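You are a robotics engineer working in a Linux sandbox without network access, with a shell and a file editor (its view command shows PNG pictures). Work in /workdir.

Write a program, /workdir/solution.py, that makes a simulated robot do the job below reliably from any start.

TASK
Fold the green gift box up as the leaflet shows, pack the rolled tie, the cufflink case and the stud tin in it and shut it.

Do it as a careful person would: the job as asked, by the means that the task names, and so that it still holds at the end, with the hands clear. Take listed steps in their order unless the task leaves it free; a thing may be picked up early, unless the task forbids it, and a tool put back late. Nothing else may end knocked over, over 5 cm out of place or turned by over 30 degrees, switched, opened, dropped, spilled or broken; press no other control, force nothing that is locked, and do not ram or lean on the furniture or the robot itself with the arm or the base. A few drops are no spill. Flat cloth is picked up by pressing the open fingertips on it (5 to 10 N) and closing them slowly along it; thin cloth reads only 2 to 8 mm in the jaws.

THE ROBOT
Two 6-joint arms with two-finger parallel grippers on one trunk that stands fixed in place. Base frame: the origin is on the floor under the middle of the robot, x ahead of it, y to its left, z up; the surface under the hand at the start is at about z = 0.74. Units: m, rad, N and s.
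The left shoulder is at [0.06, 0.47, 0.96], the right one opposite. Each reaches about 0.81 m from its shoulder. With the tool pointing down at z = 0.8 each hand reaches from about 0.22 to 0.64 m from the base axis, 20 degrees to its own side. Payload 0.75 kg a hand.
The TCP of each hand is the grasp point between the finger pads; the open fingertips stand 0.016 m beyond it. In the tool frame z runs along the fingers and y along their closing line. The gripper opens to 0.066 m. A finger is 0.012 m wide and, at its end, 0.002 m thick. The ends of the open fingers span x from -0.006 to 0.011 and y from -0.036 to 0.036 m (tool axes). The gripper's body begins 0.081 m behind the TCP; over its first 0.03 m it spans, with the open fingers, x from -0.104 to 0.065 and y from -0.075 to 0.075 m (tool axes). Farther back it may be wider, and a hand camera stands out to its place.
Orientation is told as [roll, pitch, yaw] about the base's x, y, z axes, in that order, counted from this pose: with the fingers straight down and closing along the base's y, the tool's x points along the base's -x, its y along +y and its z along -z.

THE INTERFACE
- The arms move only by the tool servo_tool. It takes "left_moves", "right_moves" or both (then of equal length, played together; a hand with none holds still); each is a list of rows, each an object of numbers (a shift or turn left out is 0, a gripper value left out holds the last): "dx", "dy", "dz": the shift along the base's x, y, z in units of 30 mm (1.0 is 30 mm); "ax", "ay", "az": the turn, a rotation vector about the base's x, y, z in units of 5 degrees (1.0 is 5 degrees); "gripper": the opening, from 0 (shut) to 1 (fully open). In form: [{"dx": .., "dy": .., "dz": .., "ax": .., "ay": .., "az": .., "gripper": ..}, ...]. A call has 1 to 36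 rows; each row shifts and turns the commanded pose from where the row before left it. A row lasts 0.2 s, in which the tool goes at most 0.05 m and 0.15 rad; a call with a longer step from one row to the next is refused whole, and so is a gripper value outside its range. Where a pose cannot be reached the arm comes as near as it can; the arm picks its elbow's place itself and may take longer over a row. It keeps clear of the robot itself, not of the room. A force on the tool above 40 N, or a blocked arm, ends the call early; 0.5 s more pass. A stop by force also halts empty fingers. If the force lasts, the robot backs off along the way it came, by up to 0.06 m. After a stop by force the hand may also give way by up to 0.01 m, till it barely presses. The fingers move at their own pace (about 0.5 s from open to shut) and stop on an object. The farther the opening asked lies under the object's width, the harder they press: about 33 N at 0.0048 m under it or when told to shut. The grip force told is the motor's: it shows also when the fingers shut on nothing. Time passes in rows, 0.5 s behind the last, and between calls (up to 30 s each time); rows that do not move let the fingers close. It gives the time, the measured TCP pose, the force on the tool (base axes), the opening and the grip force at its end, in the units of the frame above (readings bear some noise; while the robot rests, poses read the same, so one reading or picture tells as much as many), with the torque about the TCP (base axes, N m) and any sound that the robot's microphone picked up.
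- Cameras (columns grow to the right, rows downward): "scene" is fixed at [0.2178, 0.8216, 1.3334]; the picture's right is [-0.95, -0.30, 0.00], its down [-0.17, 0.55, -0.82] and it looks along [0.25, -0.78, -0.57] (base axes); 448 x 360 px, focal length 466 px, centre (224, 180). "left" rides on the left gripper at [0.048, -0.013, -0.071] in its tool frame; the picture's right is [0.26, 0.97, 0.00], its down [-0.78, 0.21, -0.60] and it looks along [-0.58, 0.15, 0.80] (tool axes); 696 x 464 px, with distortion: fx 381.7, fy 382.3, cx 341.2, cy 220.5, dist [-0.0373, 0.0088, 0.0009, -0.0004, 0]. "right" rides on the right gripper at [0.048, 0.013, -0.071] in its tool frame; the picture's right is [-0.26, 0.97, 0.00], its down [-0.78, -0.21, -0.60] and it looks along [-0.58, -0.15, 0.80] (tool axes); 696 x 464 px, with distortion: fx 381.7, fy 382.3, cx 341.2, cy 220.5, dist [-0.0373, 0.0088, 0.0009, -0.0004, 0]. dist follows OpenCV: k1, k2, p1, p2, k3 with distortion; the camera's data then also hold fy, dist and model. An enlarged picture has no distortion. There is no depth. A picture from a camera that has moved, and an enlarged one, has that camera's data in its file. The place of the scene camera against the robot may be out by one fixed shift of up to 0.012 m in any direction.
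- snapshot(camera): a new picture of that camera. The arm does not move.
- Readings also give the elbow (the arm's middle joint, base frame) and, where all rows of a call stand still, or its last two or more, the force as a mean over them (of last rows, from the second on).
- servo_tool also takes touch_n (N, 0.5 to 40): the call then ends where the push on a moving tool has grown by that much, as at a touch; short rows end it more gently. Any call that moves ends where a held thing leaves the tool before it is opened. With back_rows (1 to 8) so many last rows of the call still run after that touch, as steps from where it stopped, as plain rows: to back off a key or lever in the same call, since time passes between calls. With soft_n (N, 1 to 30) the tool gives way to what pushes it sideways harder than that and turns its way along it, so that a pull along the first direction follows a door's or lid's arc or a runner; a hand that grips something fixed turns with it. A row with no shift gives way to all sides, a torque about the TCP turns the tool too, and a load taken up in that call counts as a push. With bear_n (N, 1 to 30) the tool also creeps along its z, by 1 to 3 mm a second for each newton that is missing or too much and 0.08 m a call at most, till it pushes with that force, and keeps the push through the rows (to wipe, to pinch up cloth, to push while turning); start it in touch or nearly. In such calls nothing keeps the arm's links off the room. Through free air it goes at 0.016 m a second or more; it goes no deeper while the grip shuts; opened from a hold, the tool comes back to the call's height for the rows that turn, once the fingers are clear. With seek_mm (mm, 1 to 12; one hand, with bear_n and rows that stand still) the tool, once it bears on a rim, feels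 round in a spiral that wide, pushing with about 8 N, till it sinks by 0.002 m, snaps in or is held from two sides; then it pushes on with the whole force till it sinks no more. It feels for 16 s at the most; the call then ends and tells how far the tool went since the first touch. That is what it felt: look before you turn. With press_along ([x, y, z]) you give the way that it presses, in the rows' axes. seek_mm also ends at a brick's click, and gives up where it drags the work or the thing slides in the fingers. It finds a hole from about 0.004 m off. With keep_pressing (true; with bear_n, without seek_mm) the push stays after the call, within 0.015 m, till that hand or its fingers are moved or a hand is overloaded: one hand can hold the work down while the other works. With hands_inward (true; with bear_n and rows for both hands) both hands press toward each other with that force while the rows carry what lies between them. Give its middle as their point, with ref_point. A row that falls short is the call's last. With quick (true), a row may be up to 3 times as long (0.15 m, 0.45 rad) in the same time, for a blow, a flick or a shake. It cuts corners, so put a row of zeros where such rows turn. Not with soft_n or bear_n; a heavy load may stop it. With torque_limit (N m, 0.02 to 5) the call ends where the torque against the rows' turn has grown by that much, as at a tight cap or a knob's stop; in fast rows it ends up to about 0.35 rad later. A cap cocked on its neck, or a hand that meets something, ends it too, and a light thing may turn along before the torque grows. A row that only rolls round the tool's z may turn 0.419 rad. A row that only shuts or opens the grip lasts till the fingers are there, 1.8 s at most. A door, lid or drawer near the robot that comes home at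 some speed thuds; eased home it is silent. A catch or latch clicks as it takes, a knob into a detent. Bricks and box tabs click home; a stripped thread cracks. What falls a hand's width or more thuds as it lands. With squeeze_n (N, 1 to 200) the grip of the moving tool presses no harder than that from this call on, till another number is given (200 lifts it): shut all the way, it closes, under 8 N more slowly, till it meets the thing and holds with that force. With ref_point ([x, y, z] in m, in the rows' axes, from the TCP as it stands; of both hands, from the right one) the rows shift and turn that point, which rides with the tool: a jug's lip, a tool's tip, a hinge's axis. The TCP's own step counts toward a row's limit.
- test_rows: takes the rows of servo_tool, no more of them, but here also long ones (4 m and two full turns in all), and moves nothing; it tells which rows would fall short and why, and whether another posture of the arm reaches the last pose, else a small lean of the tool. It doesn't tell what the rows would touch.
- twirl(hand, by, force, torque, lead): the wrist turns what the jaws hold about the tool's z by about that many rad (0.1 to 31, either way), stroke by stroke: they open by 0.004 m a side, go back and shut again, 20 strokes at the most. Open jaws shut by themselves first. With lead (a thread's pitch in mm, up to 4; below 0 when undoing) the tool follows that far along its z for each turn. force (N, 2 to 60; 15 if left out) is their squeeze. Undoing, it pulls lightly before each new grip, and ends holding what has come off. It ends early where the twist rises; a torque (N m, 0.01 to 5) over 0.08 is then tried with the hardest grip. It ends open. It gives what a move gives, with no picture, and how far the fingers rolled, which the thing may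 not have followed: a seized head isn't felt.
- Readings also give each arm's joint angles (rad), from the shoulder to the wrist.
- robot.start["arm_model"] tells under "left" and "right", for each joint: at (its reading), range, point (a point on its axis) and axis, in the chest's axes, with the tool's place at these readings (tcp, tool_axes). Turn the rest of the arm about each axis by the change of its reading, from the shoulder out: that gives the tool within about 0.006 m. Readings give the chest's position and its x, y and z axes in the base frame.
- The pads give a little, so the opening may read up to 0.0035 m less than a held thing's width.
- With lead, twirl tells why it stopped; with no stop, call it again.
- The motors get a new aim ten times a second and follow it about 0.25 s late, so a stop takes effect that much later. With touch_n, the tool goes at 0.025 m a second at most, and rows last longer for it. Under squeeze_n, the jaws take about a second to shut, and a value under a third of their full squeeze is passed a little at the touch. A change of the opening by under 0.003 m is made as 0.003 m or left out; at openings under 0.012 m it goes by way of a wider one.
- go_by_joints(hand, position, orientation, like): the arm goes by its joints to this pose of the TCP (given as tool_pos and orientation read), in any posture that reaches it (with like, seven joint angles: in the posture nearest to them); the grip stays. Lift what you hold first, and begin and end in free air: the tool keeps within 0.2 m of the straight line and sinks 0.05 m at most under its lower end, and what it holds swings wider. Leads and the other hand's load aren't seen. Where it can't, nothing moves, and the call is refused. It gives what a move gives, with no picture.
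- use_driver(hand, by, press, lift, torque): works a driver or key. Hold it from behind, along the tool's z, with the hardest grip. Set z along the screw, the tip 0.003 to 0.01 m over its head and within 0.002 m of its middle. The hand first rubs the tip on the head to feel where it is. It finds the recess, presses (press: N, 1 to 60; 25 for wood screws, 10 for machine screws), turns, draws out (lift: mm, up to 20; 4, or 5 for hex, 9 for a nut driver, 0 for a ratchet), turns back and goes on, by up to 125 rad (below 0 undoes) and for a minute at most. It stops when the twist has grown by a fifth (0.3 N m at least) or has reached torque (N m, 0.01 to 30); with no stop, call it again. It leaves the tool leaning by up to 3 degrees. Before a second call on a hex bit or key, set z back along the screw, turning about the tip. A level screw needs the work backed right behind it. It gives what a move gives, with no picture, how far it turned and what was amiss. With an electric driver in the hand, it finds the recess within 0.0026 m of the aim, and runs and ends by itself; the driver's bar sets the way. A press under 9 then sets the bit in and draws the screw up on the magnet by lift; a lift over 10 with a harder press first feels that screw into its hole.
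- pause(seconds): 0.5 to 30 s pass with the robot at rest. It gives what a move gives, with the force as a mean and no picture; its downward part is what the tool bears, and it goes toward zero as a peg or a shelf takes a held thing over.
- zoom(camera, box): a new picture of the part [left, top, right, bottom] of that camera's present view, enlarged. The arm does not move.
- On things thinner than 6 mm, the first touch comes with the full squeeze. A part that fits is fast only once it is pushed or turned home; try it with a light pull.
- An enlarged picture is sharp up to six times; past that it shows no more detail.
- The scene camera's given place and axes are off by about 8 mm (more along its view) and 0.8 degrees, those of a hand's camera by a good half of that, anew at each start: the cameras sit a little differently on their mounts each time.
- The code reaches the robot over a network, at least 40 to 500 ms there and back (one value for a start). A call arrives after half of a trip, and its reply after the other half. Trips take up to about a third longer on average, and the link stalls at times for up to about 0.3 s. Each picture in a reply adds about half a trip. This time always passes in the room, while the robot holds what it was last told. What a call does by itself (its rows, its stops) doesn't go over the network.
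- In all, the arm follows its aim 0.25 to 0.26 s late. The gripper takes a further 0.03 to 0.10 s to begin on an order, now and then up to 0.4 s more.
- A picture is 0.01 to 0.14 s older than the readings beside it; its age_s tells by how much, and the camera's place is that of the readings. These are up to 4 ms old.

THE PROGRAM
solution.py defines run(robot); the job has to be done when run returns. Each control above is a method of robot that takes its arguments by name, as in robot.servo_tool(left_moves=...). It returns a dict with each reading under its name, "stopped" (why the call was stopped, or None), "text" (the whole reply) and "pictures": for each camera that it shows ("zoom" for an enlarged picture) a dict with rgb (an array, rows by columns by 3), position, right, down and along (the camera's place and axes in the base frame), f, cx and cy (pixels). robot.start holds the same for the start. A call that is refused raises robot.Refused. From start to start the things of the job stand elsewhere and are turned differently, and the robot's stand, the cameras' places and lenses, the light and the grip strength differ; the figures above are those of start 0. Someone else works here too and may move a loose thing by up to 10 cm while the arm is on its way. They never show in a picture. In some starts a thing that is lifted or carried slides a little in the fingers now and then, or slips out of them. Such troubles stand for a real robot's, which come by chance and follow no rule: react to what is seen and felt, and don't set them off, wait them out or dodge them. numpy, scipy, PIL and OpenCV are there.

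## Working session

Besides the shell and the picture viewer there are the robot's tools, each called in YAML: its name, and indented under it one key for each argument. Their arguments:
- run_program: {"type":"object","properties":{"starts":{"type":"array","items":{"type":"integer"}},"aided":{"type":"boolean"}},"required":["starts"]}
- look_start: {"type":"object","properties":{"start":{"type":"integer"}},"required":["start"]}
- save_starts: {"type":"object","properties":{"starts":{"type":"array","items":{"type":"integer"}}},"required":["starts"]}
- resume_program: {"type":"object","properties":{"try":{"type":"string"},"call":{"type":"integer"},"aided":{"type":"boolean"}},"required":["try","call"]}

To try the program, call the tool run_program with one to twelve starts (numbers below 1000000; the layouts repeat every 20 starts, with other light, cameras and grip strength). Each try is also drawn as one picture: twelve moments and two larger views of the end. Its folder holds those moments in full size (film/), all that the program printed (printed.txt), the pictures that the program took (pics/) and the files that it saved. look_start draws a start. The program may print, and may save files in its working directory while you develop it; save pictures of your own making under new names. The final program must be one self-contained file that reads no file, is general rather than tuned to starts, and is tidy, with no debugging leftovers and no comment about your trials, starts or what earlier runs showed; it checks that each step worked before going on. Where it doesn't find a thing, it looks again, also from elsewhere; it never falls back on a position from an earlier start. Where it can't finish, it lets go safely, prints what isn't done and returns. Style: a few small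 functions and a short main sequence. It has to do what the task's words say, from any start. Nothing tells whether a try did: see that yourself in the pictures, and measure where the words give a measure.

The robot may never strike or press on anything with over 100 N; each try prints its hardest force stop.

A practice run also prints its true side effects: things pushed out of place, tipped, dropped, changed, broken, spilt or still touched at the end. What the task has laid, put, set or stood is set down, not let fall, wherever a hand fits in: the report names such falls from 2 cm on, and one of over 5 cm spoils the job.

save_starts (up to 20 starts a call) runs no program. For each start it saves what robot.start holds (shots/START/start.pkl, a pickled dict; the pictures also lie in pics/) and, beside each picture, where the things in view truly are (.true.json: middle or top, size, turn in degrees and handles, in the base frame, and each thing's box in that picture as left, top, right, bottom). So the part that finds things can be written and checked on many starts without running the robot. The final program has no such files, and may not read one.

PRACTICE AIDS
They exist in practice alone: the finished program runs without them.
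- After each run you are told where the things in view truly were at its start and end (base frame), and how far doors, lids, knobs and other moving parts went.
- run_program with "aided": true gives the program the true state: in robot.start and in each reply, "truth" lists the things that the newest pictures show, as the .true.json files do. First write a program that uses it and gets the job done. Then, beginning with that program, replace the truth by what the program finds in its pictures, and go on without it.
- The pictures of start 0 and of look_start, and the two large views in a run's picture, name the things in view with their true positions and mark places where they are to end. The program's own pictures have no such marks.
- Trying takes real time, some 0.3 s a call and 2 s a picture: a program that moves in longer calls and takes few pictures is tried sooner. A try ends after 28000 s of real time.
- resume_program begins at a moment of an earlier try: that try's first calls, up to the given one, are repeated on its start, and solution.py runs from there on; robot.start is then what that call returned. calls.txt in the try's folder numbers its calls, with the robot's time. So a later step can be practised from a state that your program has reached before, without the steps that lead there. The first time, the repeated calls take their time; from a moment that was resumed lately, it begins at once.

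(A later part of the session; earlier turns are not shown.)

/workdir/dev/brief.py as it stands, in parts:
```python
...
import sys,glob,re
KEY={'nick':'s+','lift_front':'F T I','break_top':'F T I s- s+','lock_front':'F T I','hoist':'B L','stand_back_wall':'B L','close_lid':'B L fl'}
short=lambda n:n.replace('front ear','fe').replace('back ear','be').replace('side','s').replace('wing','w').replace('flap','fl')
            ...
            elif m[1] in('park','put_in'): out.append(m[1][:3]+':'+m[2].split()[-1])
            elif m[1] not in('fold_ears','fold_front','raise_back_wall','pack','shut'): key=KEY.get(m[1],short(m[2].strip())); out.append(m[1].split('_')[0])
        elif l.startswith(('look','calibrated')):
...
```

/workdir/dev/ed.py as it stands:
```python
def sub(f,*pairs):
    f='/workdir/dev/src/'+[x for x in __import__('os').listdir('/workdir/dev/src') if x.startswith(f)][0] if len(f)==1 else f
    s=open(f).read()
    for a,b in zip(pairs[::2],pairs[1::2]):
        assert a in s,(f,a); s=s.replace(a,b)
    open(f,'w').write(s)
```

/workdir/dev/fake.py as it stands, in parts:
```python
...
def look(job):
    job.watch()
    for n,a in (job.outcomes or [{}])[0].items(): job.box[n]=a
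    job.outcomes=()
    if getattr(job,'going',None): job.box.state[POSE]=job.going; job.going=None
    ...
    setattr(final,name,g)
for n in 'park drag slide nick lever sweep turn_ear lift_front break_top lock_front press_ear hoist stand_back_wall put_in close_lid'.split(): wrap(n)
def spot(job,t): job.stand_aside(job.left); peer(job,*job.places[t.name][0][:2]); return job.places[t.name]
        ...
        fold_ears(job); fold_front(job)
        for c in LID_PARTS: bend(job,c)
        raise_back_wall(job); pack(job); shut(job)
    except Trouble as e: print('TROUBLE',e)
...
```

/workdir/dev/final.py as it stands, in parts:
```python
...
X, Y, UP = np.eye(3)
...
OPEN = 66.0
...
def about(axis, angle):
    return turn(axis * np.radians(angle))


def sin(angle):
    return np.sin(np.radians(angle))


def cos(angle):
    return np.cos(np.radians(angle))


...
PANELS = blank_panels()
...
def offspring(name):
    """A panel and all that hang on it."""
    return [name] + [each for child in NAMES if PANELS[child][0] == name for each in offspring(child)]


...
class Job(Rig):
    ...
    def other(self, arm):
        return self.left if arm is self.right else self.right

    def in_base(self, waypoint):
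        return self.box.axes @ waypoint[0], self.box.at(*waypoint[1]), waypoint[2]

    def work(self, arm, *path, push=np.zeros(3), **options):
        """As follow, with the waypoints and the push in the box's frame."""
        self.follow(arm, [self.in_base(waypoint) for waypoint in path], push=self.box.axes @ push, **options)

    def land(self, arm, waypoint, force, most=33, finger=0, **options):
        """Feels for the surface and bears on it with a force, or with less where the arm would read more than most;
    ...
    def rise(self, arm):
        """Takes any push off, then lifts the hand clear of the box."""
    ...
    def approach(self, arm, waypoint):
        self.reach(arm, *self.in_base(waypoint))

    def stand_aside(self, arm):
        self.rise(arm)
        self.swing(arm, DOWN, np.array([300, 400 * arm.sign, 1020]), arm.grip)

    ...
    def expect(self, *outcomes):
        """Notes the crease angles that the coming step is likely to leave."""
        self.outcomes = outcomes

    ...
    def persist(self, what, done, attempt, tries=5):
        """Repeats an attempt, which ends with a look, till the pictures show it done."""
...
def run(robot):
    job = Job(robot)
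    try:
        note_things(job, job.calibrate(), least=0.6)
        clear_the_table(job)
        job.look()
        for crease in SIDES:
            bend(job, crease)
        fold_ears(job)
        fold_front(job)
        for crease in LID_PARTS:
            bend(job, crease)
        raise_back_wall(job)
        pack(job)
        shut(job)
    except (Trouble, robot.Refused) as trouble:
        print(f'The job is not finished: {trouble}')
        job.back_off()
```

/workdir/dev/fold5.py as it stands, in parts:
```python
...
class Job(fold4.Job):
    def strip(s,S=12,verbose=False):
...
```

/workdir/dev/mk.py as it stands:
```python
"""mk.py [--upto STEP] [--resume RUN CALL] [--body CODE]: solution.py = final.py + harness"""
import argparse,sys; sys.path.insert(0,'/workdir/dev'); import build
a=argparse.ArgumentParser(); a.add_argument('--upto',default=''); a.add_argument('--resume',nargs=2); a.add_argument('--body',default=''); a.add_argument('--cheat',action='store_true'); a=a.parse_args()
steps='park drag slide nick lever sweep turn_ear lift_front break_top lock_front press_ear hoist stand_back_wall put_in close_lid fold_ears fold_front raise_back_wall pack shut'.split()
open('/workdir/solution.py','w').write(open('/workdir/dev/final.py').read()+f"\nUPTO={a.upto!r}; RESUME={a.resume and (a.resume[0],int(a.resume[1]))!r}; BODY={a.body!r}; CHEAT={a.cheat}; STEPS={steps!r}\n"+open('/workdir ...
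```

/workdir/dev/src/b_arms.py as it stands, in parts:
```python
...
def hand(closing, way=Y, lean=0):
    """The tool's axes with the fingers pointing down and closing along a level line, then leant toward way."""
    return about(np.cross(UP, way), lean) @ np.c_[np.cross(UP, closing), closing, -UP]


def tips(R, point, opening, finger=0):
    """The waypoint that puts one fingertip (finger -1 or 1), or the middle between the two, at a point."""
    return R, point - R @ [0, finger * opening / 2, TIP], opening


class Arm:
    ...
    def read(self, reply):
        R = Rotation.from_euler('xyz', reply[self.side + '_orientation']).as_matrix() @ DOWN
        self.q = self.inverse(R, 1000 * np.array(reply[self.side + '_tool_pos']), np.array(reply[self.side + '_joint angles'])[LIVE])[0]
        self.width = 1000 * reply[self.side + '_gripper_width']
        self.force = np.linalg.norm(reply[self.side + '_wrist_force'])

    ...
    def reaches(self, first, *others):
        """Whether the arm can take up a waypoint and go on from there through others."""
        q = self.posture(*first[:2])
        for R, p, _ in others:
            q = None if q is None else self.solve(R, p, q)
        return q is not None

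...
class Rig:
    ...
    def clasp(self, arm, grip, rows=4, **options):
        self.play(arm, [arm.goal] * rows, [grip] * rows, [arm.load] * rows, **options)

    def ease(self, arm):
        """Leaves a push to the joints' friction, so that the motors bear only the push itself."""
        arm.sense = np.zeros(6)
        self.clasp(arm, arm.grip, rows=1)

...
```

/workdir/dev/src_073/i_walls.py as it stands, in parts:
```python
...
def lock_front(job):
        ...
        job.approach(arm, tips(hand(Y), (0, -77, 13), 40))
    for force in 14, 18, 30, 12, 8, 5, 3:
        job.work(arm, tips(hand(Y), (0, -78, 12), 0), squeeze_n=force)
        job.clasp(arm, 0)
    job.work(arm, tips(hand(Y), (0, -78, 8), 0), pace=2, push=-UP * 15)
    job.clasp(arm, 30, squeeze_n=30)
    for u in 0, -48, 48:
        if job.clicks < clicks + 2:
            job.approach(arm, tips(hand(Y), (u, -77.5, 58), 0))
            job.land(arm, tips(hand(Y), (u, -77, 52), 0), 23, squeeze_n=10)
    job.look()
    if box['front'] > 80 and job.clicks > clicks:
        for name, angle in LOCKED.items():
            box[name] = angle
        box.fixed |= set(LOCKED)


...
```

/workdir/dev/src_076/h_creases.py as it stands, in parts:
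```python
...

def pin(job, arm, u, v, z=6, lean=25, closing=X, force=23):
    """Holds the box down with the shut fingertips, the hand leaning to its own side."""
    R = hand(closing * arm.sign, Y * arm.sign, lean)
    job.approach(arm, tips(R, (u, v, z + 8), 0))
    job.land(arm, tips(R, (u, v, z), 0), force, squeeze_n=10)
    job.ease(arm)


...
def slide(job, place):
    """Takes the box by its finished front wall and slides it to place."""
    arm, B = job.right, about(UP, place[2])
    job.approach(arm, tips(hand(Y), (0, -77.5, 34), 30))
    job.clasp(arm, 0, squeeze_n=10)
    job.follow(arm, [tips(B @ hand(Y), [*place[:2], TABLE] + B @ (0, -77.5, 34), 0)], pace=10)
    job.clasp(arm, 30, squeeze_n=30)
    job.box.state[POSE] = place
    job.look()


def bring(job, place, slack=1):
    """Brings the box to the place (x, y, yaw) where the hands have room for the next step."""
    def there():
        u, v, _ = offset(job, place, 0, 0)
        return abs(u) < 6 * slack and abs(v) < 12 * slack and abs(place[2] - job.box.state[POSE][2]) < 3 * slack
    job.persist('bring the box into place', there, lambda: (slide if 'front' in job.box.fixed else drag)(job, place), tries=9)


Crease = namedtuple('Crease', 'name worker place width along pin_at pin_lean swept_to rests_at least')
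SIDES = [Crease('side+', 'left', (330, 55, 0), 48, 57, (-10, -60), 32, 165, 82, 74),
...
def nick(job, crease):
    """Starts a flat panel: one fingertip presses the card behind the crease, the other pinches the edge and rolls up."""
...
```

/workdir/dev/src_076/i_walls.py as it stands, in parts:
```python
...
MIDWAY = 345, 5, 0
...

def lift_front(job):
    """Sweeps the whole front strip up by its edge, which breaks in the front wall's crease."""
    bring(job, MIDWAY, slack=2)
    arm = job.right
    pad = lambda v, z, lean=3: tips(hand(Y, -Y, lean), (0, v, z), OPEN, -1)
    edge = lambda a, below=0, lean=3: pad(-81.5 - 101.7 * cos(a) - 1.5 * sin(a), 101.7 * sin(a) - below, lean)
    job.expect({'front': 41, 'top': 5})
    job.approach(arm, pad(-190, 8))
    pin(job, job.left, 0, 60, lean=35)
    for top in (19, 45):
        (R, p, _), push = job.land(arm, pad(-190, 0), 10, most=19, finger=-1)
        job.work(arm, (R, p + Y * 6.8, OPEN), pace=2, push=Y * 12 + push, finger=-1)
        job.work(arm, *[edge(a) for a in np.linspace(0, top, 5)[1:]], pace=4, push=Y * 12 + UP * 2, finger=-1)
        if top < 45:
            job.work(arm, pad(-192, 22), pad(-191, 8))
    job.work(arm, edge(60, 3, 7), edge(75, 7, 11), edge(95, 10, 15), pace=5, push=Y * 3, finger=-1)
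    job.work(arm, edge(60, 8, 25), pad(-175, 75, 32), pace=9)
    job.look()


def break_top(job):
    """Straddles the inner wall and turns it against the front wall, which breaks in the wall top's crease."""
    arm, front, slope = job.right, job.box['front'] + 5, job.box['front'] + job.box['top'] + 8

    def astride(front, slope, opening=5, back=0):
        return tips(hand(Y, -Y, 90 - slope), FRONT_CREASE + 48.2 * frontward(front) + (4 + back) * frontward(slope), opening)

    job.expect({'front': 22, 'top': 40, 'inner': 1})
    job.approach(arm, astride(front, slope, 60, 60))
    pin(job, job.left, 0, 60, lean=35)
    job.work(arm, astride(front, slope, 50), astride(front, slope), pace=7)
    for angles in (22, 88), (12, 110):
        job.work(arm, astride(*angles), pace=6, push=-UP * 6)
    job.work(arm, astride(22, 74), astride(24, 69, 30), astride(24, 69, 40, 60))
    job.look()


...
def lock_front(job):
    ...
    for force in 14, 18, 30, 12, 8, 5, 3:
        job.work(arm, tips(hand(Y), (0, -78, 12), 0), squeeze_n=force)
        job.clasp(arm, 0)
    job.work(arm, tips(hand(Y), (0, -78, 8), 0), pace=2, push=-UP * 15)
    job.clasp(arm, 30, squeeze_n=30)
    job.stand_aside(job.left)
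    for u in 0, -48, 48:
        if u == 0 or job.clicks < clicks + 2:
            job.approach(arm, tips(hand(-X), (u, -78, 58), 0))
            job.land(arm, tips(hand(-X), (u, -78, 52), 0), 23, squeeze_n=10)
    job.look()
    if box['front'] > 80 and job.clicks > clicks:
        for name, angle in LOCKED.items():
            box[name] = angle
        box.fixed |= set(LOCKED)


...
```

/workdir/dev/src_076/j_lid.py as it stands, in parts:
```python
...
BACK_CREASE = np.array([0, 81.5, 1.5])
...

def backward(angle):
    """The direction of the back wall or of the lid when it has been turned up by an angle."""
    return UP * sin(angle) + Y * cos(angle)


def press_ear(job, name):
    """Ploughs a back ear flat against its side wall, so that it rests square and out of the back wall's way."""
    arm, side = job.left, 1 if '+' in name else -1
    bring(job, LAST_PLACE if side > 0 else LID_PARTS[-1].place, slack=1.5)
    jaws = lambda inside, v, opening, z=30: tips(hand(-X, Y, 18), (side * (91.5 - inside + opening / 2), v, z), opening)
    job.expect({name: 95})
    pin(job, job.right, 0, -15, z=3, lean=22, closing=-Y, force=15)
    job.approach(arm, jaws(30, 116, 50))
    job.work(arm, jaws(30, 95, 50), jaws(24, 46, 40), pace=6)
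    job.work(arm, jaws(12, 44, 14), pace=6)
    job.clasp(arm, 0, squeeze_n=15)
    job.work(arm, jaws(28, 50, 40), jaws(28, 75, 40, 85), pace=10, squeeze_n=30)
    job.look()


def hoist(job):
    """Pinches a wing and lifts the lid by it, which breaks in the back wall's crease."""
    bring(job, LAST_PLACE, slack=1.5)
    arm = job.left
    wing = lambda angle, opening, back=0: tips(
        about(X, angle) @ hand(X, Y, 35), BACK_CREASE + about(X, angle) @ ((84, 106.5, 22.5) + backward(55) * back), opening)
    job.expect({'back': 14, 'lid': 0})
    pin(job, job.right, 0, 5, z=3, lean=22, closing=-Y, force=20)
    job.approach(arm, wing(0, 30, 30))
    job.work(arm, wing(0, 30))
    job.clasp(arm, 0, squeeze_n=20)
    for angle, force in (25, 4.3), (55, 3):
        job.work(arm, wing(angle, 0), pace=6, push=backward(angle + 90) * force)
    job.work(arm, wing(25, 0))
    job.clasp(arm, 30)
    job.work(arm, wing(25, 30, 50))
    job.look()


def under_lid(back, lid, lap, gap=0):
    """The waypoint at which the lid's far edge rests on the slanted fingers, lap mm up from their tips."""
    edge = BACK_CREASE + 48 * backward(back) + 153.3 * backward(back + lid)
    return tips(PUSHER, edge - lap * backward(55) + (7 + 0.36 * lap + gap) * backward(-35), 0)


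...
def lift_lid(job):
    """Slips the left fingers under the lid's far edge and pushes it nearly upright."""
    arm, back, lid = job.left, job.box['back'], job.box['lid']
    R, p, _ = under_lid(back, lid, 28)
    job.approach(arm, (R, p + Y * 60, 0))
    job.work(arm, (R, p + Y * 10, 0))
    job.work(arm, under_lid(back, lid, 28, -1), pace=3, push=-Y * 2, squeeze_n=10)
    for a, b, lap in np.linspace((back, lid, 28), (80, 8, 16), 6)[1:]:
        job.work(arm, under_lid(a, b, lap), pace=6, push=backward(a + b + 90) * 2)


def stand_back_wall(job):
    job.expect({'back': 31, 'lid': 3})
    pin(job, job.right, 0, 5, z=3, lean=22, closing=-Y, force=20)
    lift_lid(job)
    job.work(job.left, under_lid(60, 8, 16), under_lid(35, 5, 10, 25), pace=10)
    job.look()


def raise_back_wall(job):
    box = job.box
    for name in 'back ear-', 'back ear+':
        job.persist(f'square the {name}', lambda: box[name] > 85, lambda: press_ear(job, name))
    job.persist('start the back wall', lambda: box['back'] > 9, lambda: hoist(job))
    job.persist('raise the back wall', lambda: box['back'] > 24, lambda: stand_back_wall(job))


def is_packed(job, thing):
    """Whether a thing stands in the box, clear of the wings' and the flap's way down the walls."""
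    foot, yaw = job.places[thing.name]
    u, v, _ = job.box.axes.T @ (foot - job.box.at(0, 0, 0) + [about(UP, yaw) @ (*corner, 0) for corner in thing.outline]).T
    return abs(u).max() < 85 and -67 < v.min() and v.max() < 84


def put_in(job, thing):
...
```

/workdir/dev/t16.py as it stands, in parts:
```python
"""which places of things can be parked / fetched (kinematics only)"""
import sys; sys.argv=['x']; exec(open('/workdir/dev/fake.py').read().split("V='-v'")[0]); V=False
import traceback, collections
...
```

```bash
cd /workdir; python3 - <<'E'
import sys; sys.path.insert(0,'dev')
from ed import sub
f='dev/src/h_creases.py'; s=open(f).read()
s=s[:s.index("Crease = namedtuple")]+'''def nick(job):
    """Starts the first side wall: one fingertip presses the floor, the other pinches the wall's edge and rolls up."""
    arm, bear = job.left, -UP * 14 - X * 15

    def pose(roll, span, beyond, grip, lift=0):
        inner_tip = 139.5 + beyond - span, 57, max(3, -span * sin(roll)) + lift
        return *tips(hand(-X, X, -roll), inner_tip, span, 1)[:2], grip

    job.expect({'side+': 8})
    job.approach(arm, pose(-5, OPEN, 6, OPEN, lift=8))
    pin(job, job.right, -45, 45, lean=32)
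    job.work(arm, pose(-5, OPEN, 6, OPEN), pace=3, push=-UP * 8, finger=-1)
    job.work(arm, pose(-5, OPEN, -1, OPEN), pace=2, push=-UP * 8 - X * 10, finger=-1)
    arm.grip = 0
    job.work(arm, pose(0, 64, -2, 0), pace=1.2, push=bear, finger=1, squeeze_n=6)
    span = arm.width
    job.work(arm, pose(0, span, -2, 0), pace=30, push=bear, finger=1, squeeze_n=17)
    job.work(arm, pose(24, span, -3, 0), pace=3, push=bear, finger=1)
    job.work(arm, pose(6, span, 0, 0), pace=6, push=-UP * 8, finger=1, squeeze_n=5)
    job.work(arm, pose(6, span, 0, OPEN), pace=40)
    job.work(arm, pose(6, span, 2, OPEN, lift=30), pace=10)
    job.look()


Lever = namedtuple('Lever', 'holder pin_at pin_lean grip_at grip_lean most')
LEVERS = {'side-': Lever('right', (-101, -35), 25, (91.5, 48), 5, 33),
          'front': Lever('right', (-8, -90), 32, (91.5, 20), 33, 33),
          'back': Lever('left', (6, 91), 35, (-91.5, -40), 30, 42),
          'wing+': Lever('left', (96, 195), 25, (-91.5, 48), 10, 33),
          'wing-': Lever('left', (-96, 195), 25, (91.5, 48), 15, 33),
          'flap': Lever('left', (-20, 292), 25, (-91.5, 48), 32, 35)}


def crease_line(name):
    """A point of a panel's crease, and the way out from it along the flat panel."""
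    return [np.array([*each, 0]) for each in PANELS[name][1:3]]


def lever(job, name):
    """Starts a flat panel: one hand holds it down beside its crease, the other tilts the box up by a side wall."""
    (hinge, out), (side, pin_at, pin_lean, grip_at, grip_lean, most) = crease_line(name), LEVERS[name]
    holder, axis = getattr(job, side), np.cross(UP, out)
    arm = job.other(holder)

    def tilted(angle, opening=0):
        wall = about(axis, 0.6 * angle if name == 'side-' else angle)
        point = hinge + about(axis, angle) @ ([*grip_at, 0] - hinge) + wall @ UP * 28
        return tips(wall @ hand(X * arm.sign, Y * arm.sign, grip_lean), point, opening)

    while most > 26 and not arm.reaches(job.in_base(tilted(most))):
        most -= 1
    job.expect({name: most * 0.6 - 9})
    job.approach(arm, tilted(0, 40))
    job.clasp(arm, 0, squeeze_n=20)
    pin(job, holder, *pin_at, lean=pin_lean)
    job.work(arm, *[tilted(angle) for angle in np.linspace(0, most, 5)[1:]], pace=7, push=UP * 3)
    job.work(arm, tilted(most - 11), tilted(most - 22), pace=10)
    job.rise(holder)
    job.work(arm, tilted(0), tilted(0, 30))
    job.look()


def loosen(job, name, place, least=4.5):
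    """Breaks a crease in, so that its panel's edge stands off the table and a finger can take it."""
    def attempt():
        bring(job, place, slack=1.25)
        if name in LEVERS:
            lever(job, name)
        else:
            nick(job)
    job.persist(f'loosen the {name} crease', lambda: job.box[name] > least, attempt, tries=8)


Crease = namedtuple('Crease', 'name worker place width along pin_at pin_lean swept_to rests_at least')
SIDES = [Crease('side+', 'left', (330, 55, 0), 48, 57, (-10, -60), 32, 165, 82, 74),
         Crease('side-', 'right', (389, 50, 6), 48, -57, (20, 58), 32, 158, 82, 74)]
LID_PARTS = [Crease('wing+', 'left', (364, -80, 4), 39.9, 245, (-10, 150), 36, 172, 95, 89),
             Crease('wing-', 'left', (378, -80, -3), 39.9, 247, (12, 146), 36, 172, 95, 89),
             Crease('flap', 'left', (378, -80, -3), 39.4, 0, (0, 142), 38, 105, 56, 48)]


def sweep(job, crease):
    """While the other hand holds the box, one finger's pad takes the panel's edge up and over, past its spring-back."""
    arm, (hinge, out), width = getattr(job, crease.worker), crease_line(crease.name), crease.width
    hinge, closing = hinge + np.abs(np.cross(UP, out)) * crease.along, -X * arm.sign if out[0] else Y
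    rest, force, outer = job.box[crease.name] if job.box[crease.name] >= 30 else 8, 9 if width > 45 else 11, out @ closing
    pad = lambda beyond, z: tips(hand(closing, out, 3), hinge + out * beyond + UP * z, OPEN, outer)
    edge, low = width * cos(rest), max(0, width * sin(rest) - 12)
    others = {'back': job.box['back']} if crease in LID_PARTS else {ear: -30 for ear in offspring(crease.name)[1:]}
    job.expect({crease.name: crease.rests_at, **others})
    pin(job, job.other(arm), *crease.pin_at, lean=crease.pin_lean)
    job.approach(arm, pad(edge + 10, low + 8))
    job.work(arm, pad(edge + 8, low), pace=3)
    job.work(arm, pad(edge, low), pace=3, push=-out * force, finger=outer)
    for a in [a for a in (20, 30, 40, 50, 60, 75, 90, 105, 120, 135, 150) if rest + 5 < a < crease.swept_to - 5] + [crease.swept_to]:
        if a <= 90:
            spot = width * cos(a) + 1.5 * sin(a), width * sin(a) - np.interp(a, [45, 90], [width * sin(rest) - low, 9])
            push = UP * np.interp(a, [30, 60], [3, 0]) - out * force * np.interp(a, [45, 75], [1, 0.6])
        else:
            spot = (width - 9) * cos(a) + 1.5 * sin(a), (width - 9) * sin(a) + 1.5 - 1.5 * cos(a)
            push = (UP * cos(a) - out * sin(a)) * force * np.interp(a, [130, 150], [0.6, 1.4])
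        job.work(arm, pad(*spot), pace=4, push=push, finger=outer)
    job.work(arm, pad(width * cos(min(a, 135)) + 3, width * 0.8), pad(-0.3 * width, width + 8), pad(10, width + 15), pace=7)
    level(job)
    job.look()


def bend(job, crease):
    def attempt():
        loosen(job, crease.name, crease.place)
        bring(job, crease.place, slack=1.25)
        sweep(job, crease)
    job.persist(f'bend the {crease.name} panel', lambda: job.box[crease.name] > crease.least, attempt)
'''
open(f,'w').write(s)
sub('h','''def pin(job, arm, u, v, z=6, lean=25, closing=X, force=23):
    """Holds the box down with the shut fingertips, the hand leaning to its own side."""
    R = hand(closing * arm.sign, Y * arm.sign, lean)
    job.approach(arm, tips(R, (u, v, z + 8), 0))
    job.land(arm, tips(R, (u, v, z), 0), force, squeeze_n=10)
    job.ease(arm)
''','''def backward(angle):
    """The direction of the back wall or of the lid when it has been turned up by an angle."""
    return UP * sin(angle) + Y * cos(angle)


def pin(job, arm, u, v, z=6, lean=25, closing=X, force=23):
    """Holds the card down with the shut fingertips, the hand leaning to its own side; a raised lid is taken down with them."""
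    R, raised = hand(closing * arm.sign, Y * arm.sign, lean), max(0, v - 81.5) * (backward(job.box['back']) - Y)
    job.approach(arm, tips(R, raised + (u, v, z + 8), 0))
    job.land(arm, tips(R, (u, v, z), 0), force, squeeze_n=10)
    job.ease(arm)


def level(job):
    """Presses the floor back on the table: with its back wall up, the box tips when its lid is held down."""
    if job.box['back'] > 15:
        job.rise(job.left)
        job.stand_aside(job.right)
        pin(job, job.left, 0, 45, z=3, lean=15, force=8)
''')
f='dev/src/i_walls.py'; s=open(f).read()
a,b=s.index("def lift_front"),s.index("def break_top")
s=s[:a]+'''def lift_front(job):
    """Sweeps the whole front strip up by its edge."""
    loosen(job, 'front', MIDWAY)
    bring(job, MIDWAY, slack=2)
    arm, rest = job.right, job.box['front'] + job.box['top'] / 2

    def pad(angle, lean=3, beyond=0):
        return tips(hand(Y, -Y, lean), (0, -82.5 - beyond - 101.7 * cos(angle), max(0, 101.7 * sin(angle) - 10)), OPEN, -1)

    job.expect({'front': 41, 'top': 5})
    job.approach(arm, pad(rest, beyond=8))
    pin(job, job.left, 0, 60, lean=35)
    job.work(arm, pad(rest), pace=2, push=Y * 10, finger=-1)
    job.work(arm, *[pad(angle) for angle in np.linspace(rest, 45, 4)[1:]], pace=4, push=Y * 10 + UP * 2, finger=-1)
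    job.work(arm, pad(60, 7), pad(75, 11), pad(95, 15), pace=5, push=Y * 3, finger=-1)
    job.work(arm, pad(60, 25), pad(57, 32, 37), pace=9)
    job.look()


'''+s[b:]
open(f,'w').write(s)
sub('i','''    job.clasp(arm, 30, squeeze_n=30)
    job.stand_aside(job.left)
''','''    job.work(arm, tips(hand(Y), (0, -78, 12), 0))
    job.clasp(arm, 30, squeeze_n=30)
''','''            job.approach(arm, tips(hand(-X), (u, -78, 58), 0))
            job.land(arm, tips(hand(-X), (u, -78, 52), 0), 23, squeeze_n=10)''','''            job.approach(arm, tips(hand(Y), (u, -77.5, 58), 0))
            job.land(arm, tips(hand(Y), (u, -77, 52), 0), 23, squeeze_n=10)''')
f='dev/src/j_lid.py'; s=open(f).read()
s=s[:s.index("def backward")]+s[s.index("def press_ear"):s.index("def hoist")]+s[s.index("def under_lid"):]
open(f,'w').write(s)
sub('j','''def under_lid(back, lid, lap, gap=0):
    """The waypoint at which the lid's far edge rests on the slanted fingers, lap mm up from their tips."""
    edge = BACK_CREASE + 48 * backward(back) + 153.3 * backward(back + lid)
''','''def under_lid(job, back, lid, lap, gap=0):
    """The waypoint at which the far edge of the lid, or of its unbent flap, rests on the slanted fingers lap mm from their tips."""
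    edge = BACK_CREASE + 48 * backward(back) + 153.3 * backward(back + lid)
    if job.box['flap'] < 30:
        edge += 39.4 * backward(back + lid + job.box['flap'])
''','under_lid(back, lid, 28','under_lid(job, back, lid, 28','under_lid(a, b','under_lid(job, a, b','under_lid(60, 8, 16), under_lid(35,','under_lid(job, 60, 8, 16), under_lid(job, 35,',
'''def stand_back_wall(job):
''','''def stand_back_wall(job):
    loosen(job, 'back', LID_PARTS[0].place, least=8)
''','''def raise_back_wall(job):
    box = job.box
    for name in 'back ear-', 'back ear+':
        job.persist(f'square the {name}', lambda: box[name] > 85, lambda: press_ear(job, name))
    job.persist('start the back wall', lambda: box['back'] > 9, lambda: hoist(job))
    job.persist('raise the back wall', lambda: box['back'] > 24, lambda: stand_back_wall(job))
''','''def raise_back_wall(job):
    job.persist('raise the back wall', lambda: job.box['back'] > 20, lambda: stand_back_wall(job))


def fold_back(job):
    """Raises the back wall, then bends the wings and the flap, whose creases are loosened while the lid still lies flat."""
    for name in 'back ear+', 'back ear-':
        job.persist(f'square the {name}', lambda: job.box[name] > 85, lambda: press_ear(job, name))
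    for crease in LID_PARTS[::-1]:
        loosen(job, crease.name, crease.place)
    raise_back_wall(job)
    for crease in LID_PARTS:
        bend(job, crease)
    raise_back_wall(job)
''')
sub('z','''        for crease in LID_PARTS:
            bend(job, crease)
        raise_back_wall(job)
''','''        fold_back(job)
''')
sub('dev/mk.py','press_ear hoist stand','press_ear stand','raise_back_wall pack','fold_back pack')
sub('dev/fake.py','press_ear hoist stand','press_ear stand','''        for c in LID_PARTS: bend(job,c)
        raise_back_wall(job); pack''','''        fold_back(job); pack''')
sub('dev/brief.py',"'raise_back_wall'","'fold_back'","'hoist':'B L',","")
sub('dev/brief.py',"key=KEY.get(m[1],short(m[2].strip()));","key=KEY.get(m[1],{'front':'F T','back':'B L'}.get(m[2].strip(),short(m[2].strip())))+(' B' if m[1]=='sweep' and 'side' not in m[2] else '');")
E
python3 dev/fake.py -v 0 2>&1 | cut -c1-200 | tail -45
```

```text
 [ 27.  36.  97.  -8.  13.  10.]
 [ 27.  35.  99. -19.  12.  24.]]
  park cufflink case {'rlim1': 2, 'rpitch': 12}
  park rolled tie {}
  park stud tin {}
  parked [array([ 450., -290.]), array([ 550., -290.]), array([ 360., -290.])]
  drag (330, 55, 0) {'llim1': 4, 'l-leaf': (13, 'finger')}
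  drag (330, 55, 0) {'l-plate': (24, 'rail')}
  drag (330, 55, 0) {}
  drag (330, 55, 0) {}
  drag (330, 55, 0) {}
  nick {'hands': (3, 'rail/finger'), 'llim5': 6, 'r-plate': (23, 'rail')}
  sweep side+ {'hands': (24, 'cam/d405')}
  drag (389, 50, 6) {}
  lever side- {'r-plate': (23, 'rail')}
  sweep side- {'r-plate': (9, 'rail'), 'hands': (24, 'd405/cam')}
  turn_ear back ear- {}
  turn_ear front ear- {}
  drag (345, 5, 0) {}
  turn_ear back ear+ {}
  turn_ear front ear+ {'r-leaf': (24, 'finger'), 'rlim1': 13}
  lever front {'llim1': 10}
  lift_front {}
  break_top {}
  lock_front {}
  slide (338, -25, 0) {}
  press_ear back ear+ {}
  slide (378, -80, -3) {}
  press_ear back ear- {}
  lever flap {}
  lever wing- {'r-leaf': (10, 'rail')}
  slide (364, -80, 4) {}
  lever wing+ {'r-plate': (20, 'rail')}
  lever back {'r-plate': (23, 'rail')}
  stand_back_wall {}
  sweep wing+ {'hands': (15, 'cam/d405')}
  slide (378, -80, -3) {}
  sweep wing- {'hands': (21, 'cam/d405'), 'rlim1': 13, 'llim1': 13}
  sweep flap {'hands': (14, 'rail/d405'), 'llim1': 13}
  slide (338, -25, 0) {}
  put_in rolled tie {}
  put_in cufflink case {'rlim1': 13}
  put_in stud tin {}
  close_lid {}
[753, 6746]
```

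```bash
cd /workdir; python3 - <<'E'
import sys; sys.path.insert(0,'dev')
from ed import sub
sub('h',"pin(job, job.right, -45, 45, lean=32)","pin(job, job.right, -55, 36, lean=34)")
E
python3 dev/fake.py -r 0 3 7 2>&1 | cut -c1-200 | grep -v '^ *\[' | tail -32; python3 dev/mk.py
```

```text
 {'llim4': 0}
park cufflink case {'rlim1': 4, 'r-leaf': -42}
nick {'r-plate': 7, 'llim5': 3, 'hands': 14}
sweep side+ {'hands': 24}
sweep side- {'r-plate': 8, 'hands': 24}
turn_ear front ear+ {'rlim1': 6, 'r-leaf': 9}
lever front {'llim1': 6, 'lelbow': 32}
lever flap {'rlim1': 13, 'relbow': 32}
lever wing- {'r-leaf': 3, 'rlim1': 13, 'l-plate': 25}
lever wing+ {'r-plate': 20, 'l-leaf': 4}
sweep wing+ {'hands': 15, 'rlim1': 12, 'l-leaf': 22}
sweep wing- {'rlim1': 10, 'l-plate': 18, 'hands': 21, 'llim1': 12}
sweep flap {'hands': 14, 'rlim1': 11, 'llim1': 12}
put_in cufflink case {'rlim1': 9}
park rolled tie {'r-leaf': -87, 'rlim1': 10}
turn_ear back ear- {'l-plate': 18}
lever back {'r-plate': 21}
lever side- {'l-leaf': 23}
turn_ear back ear+ {'llim1': 13}
```

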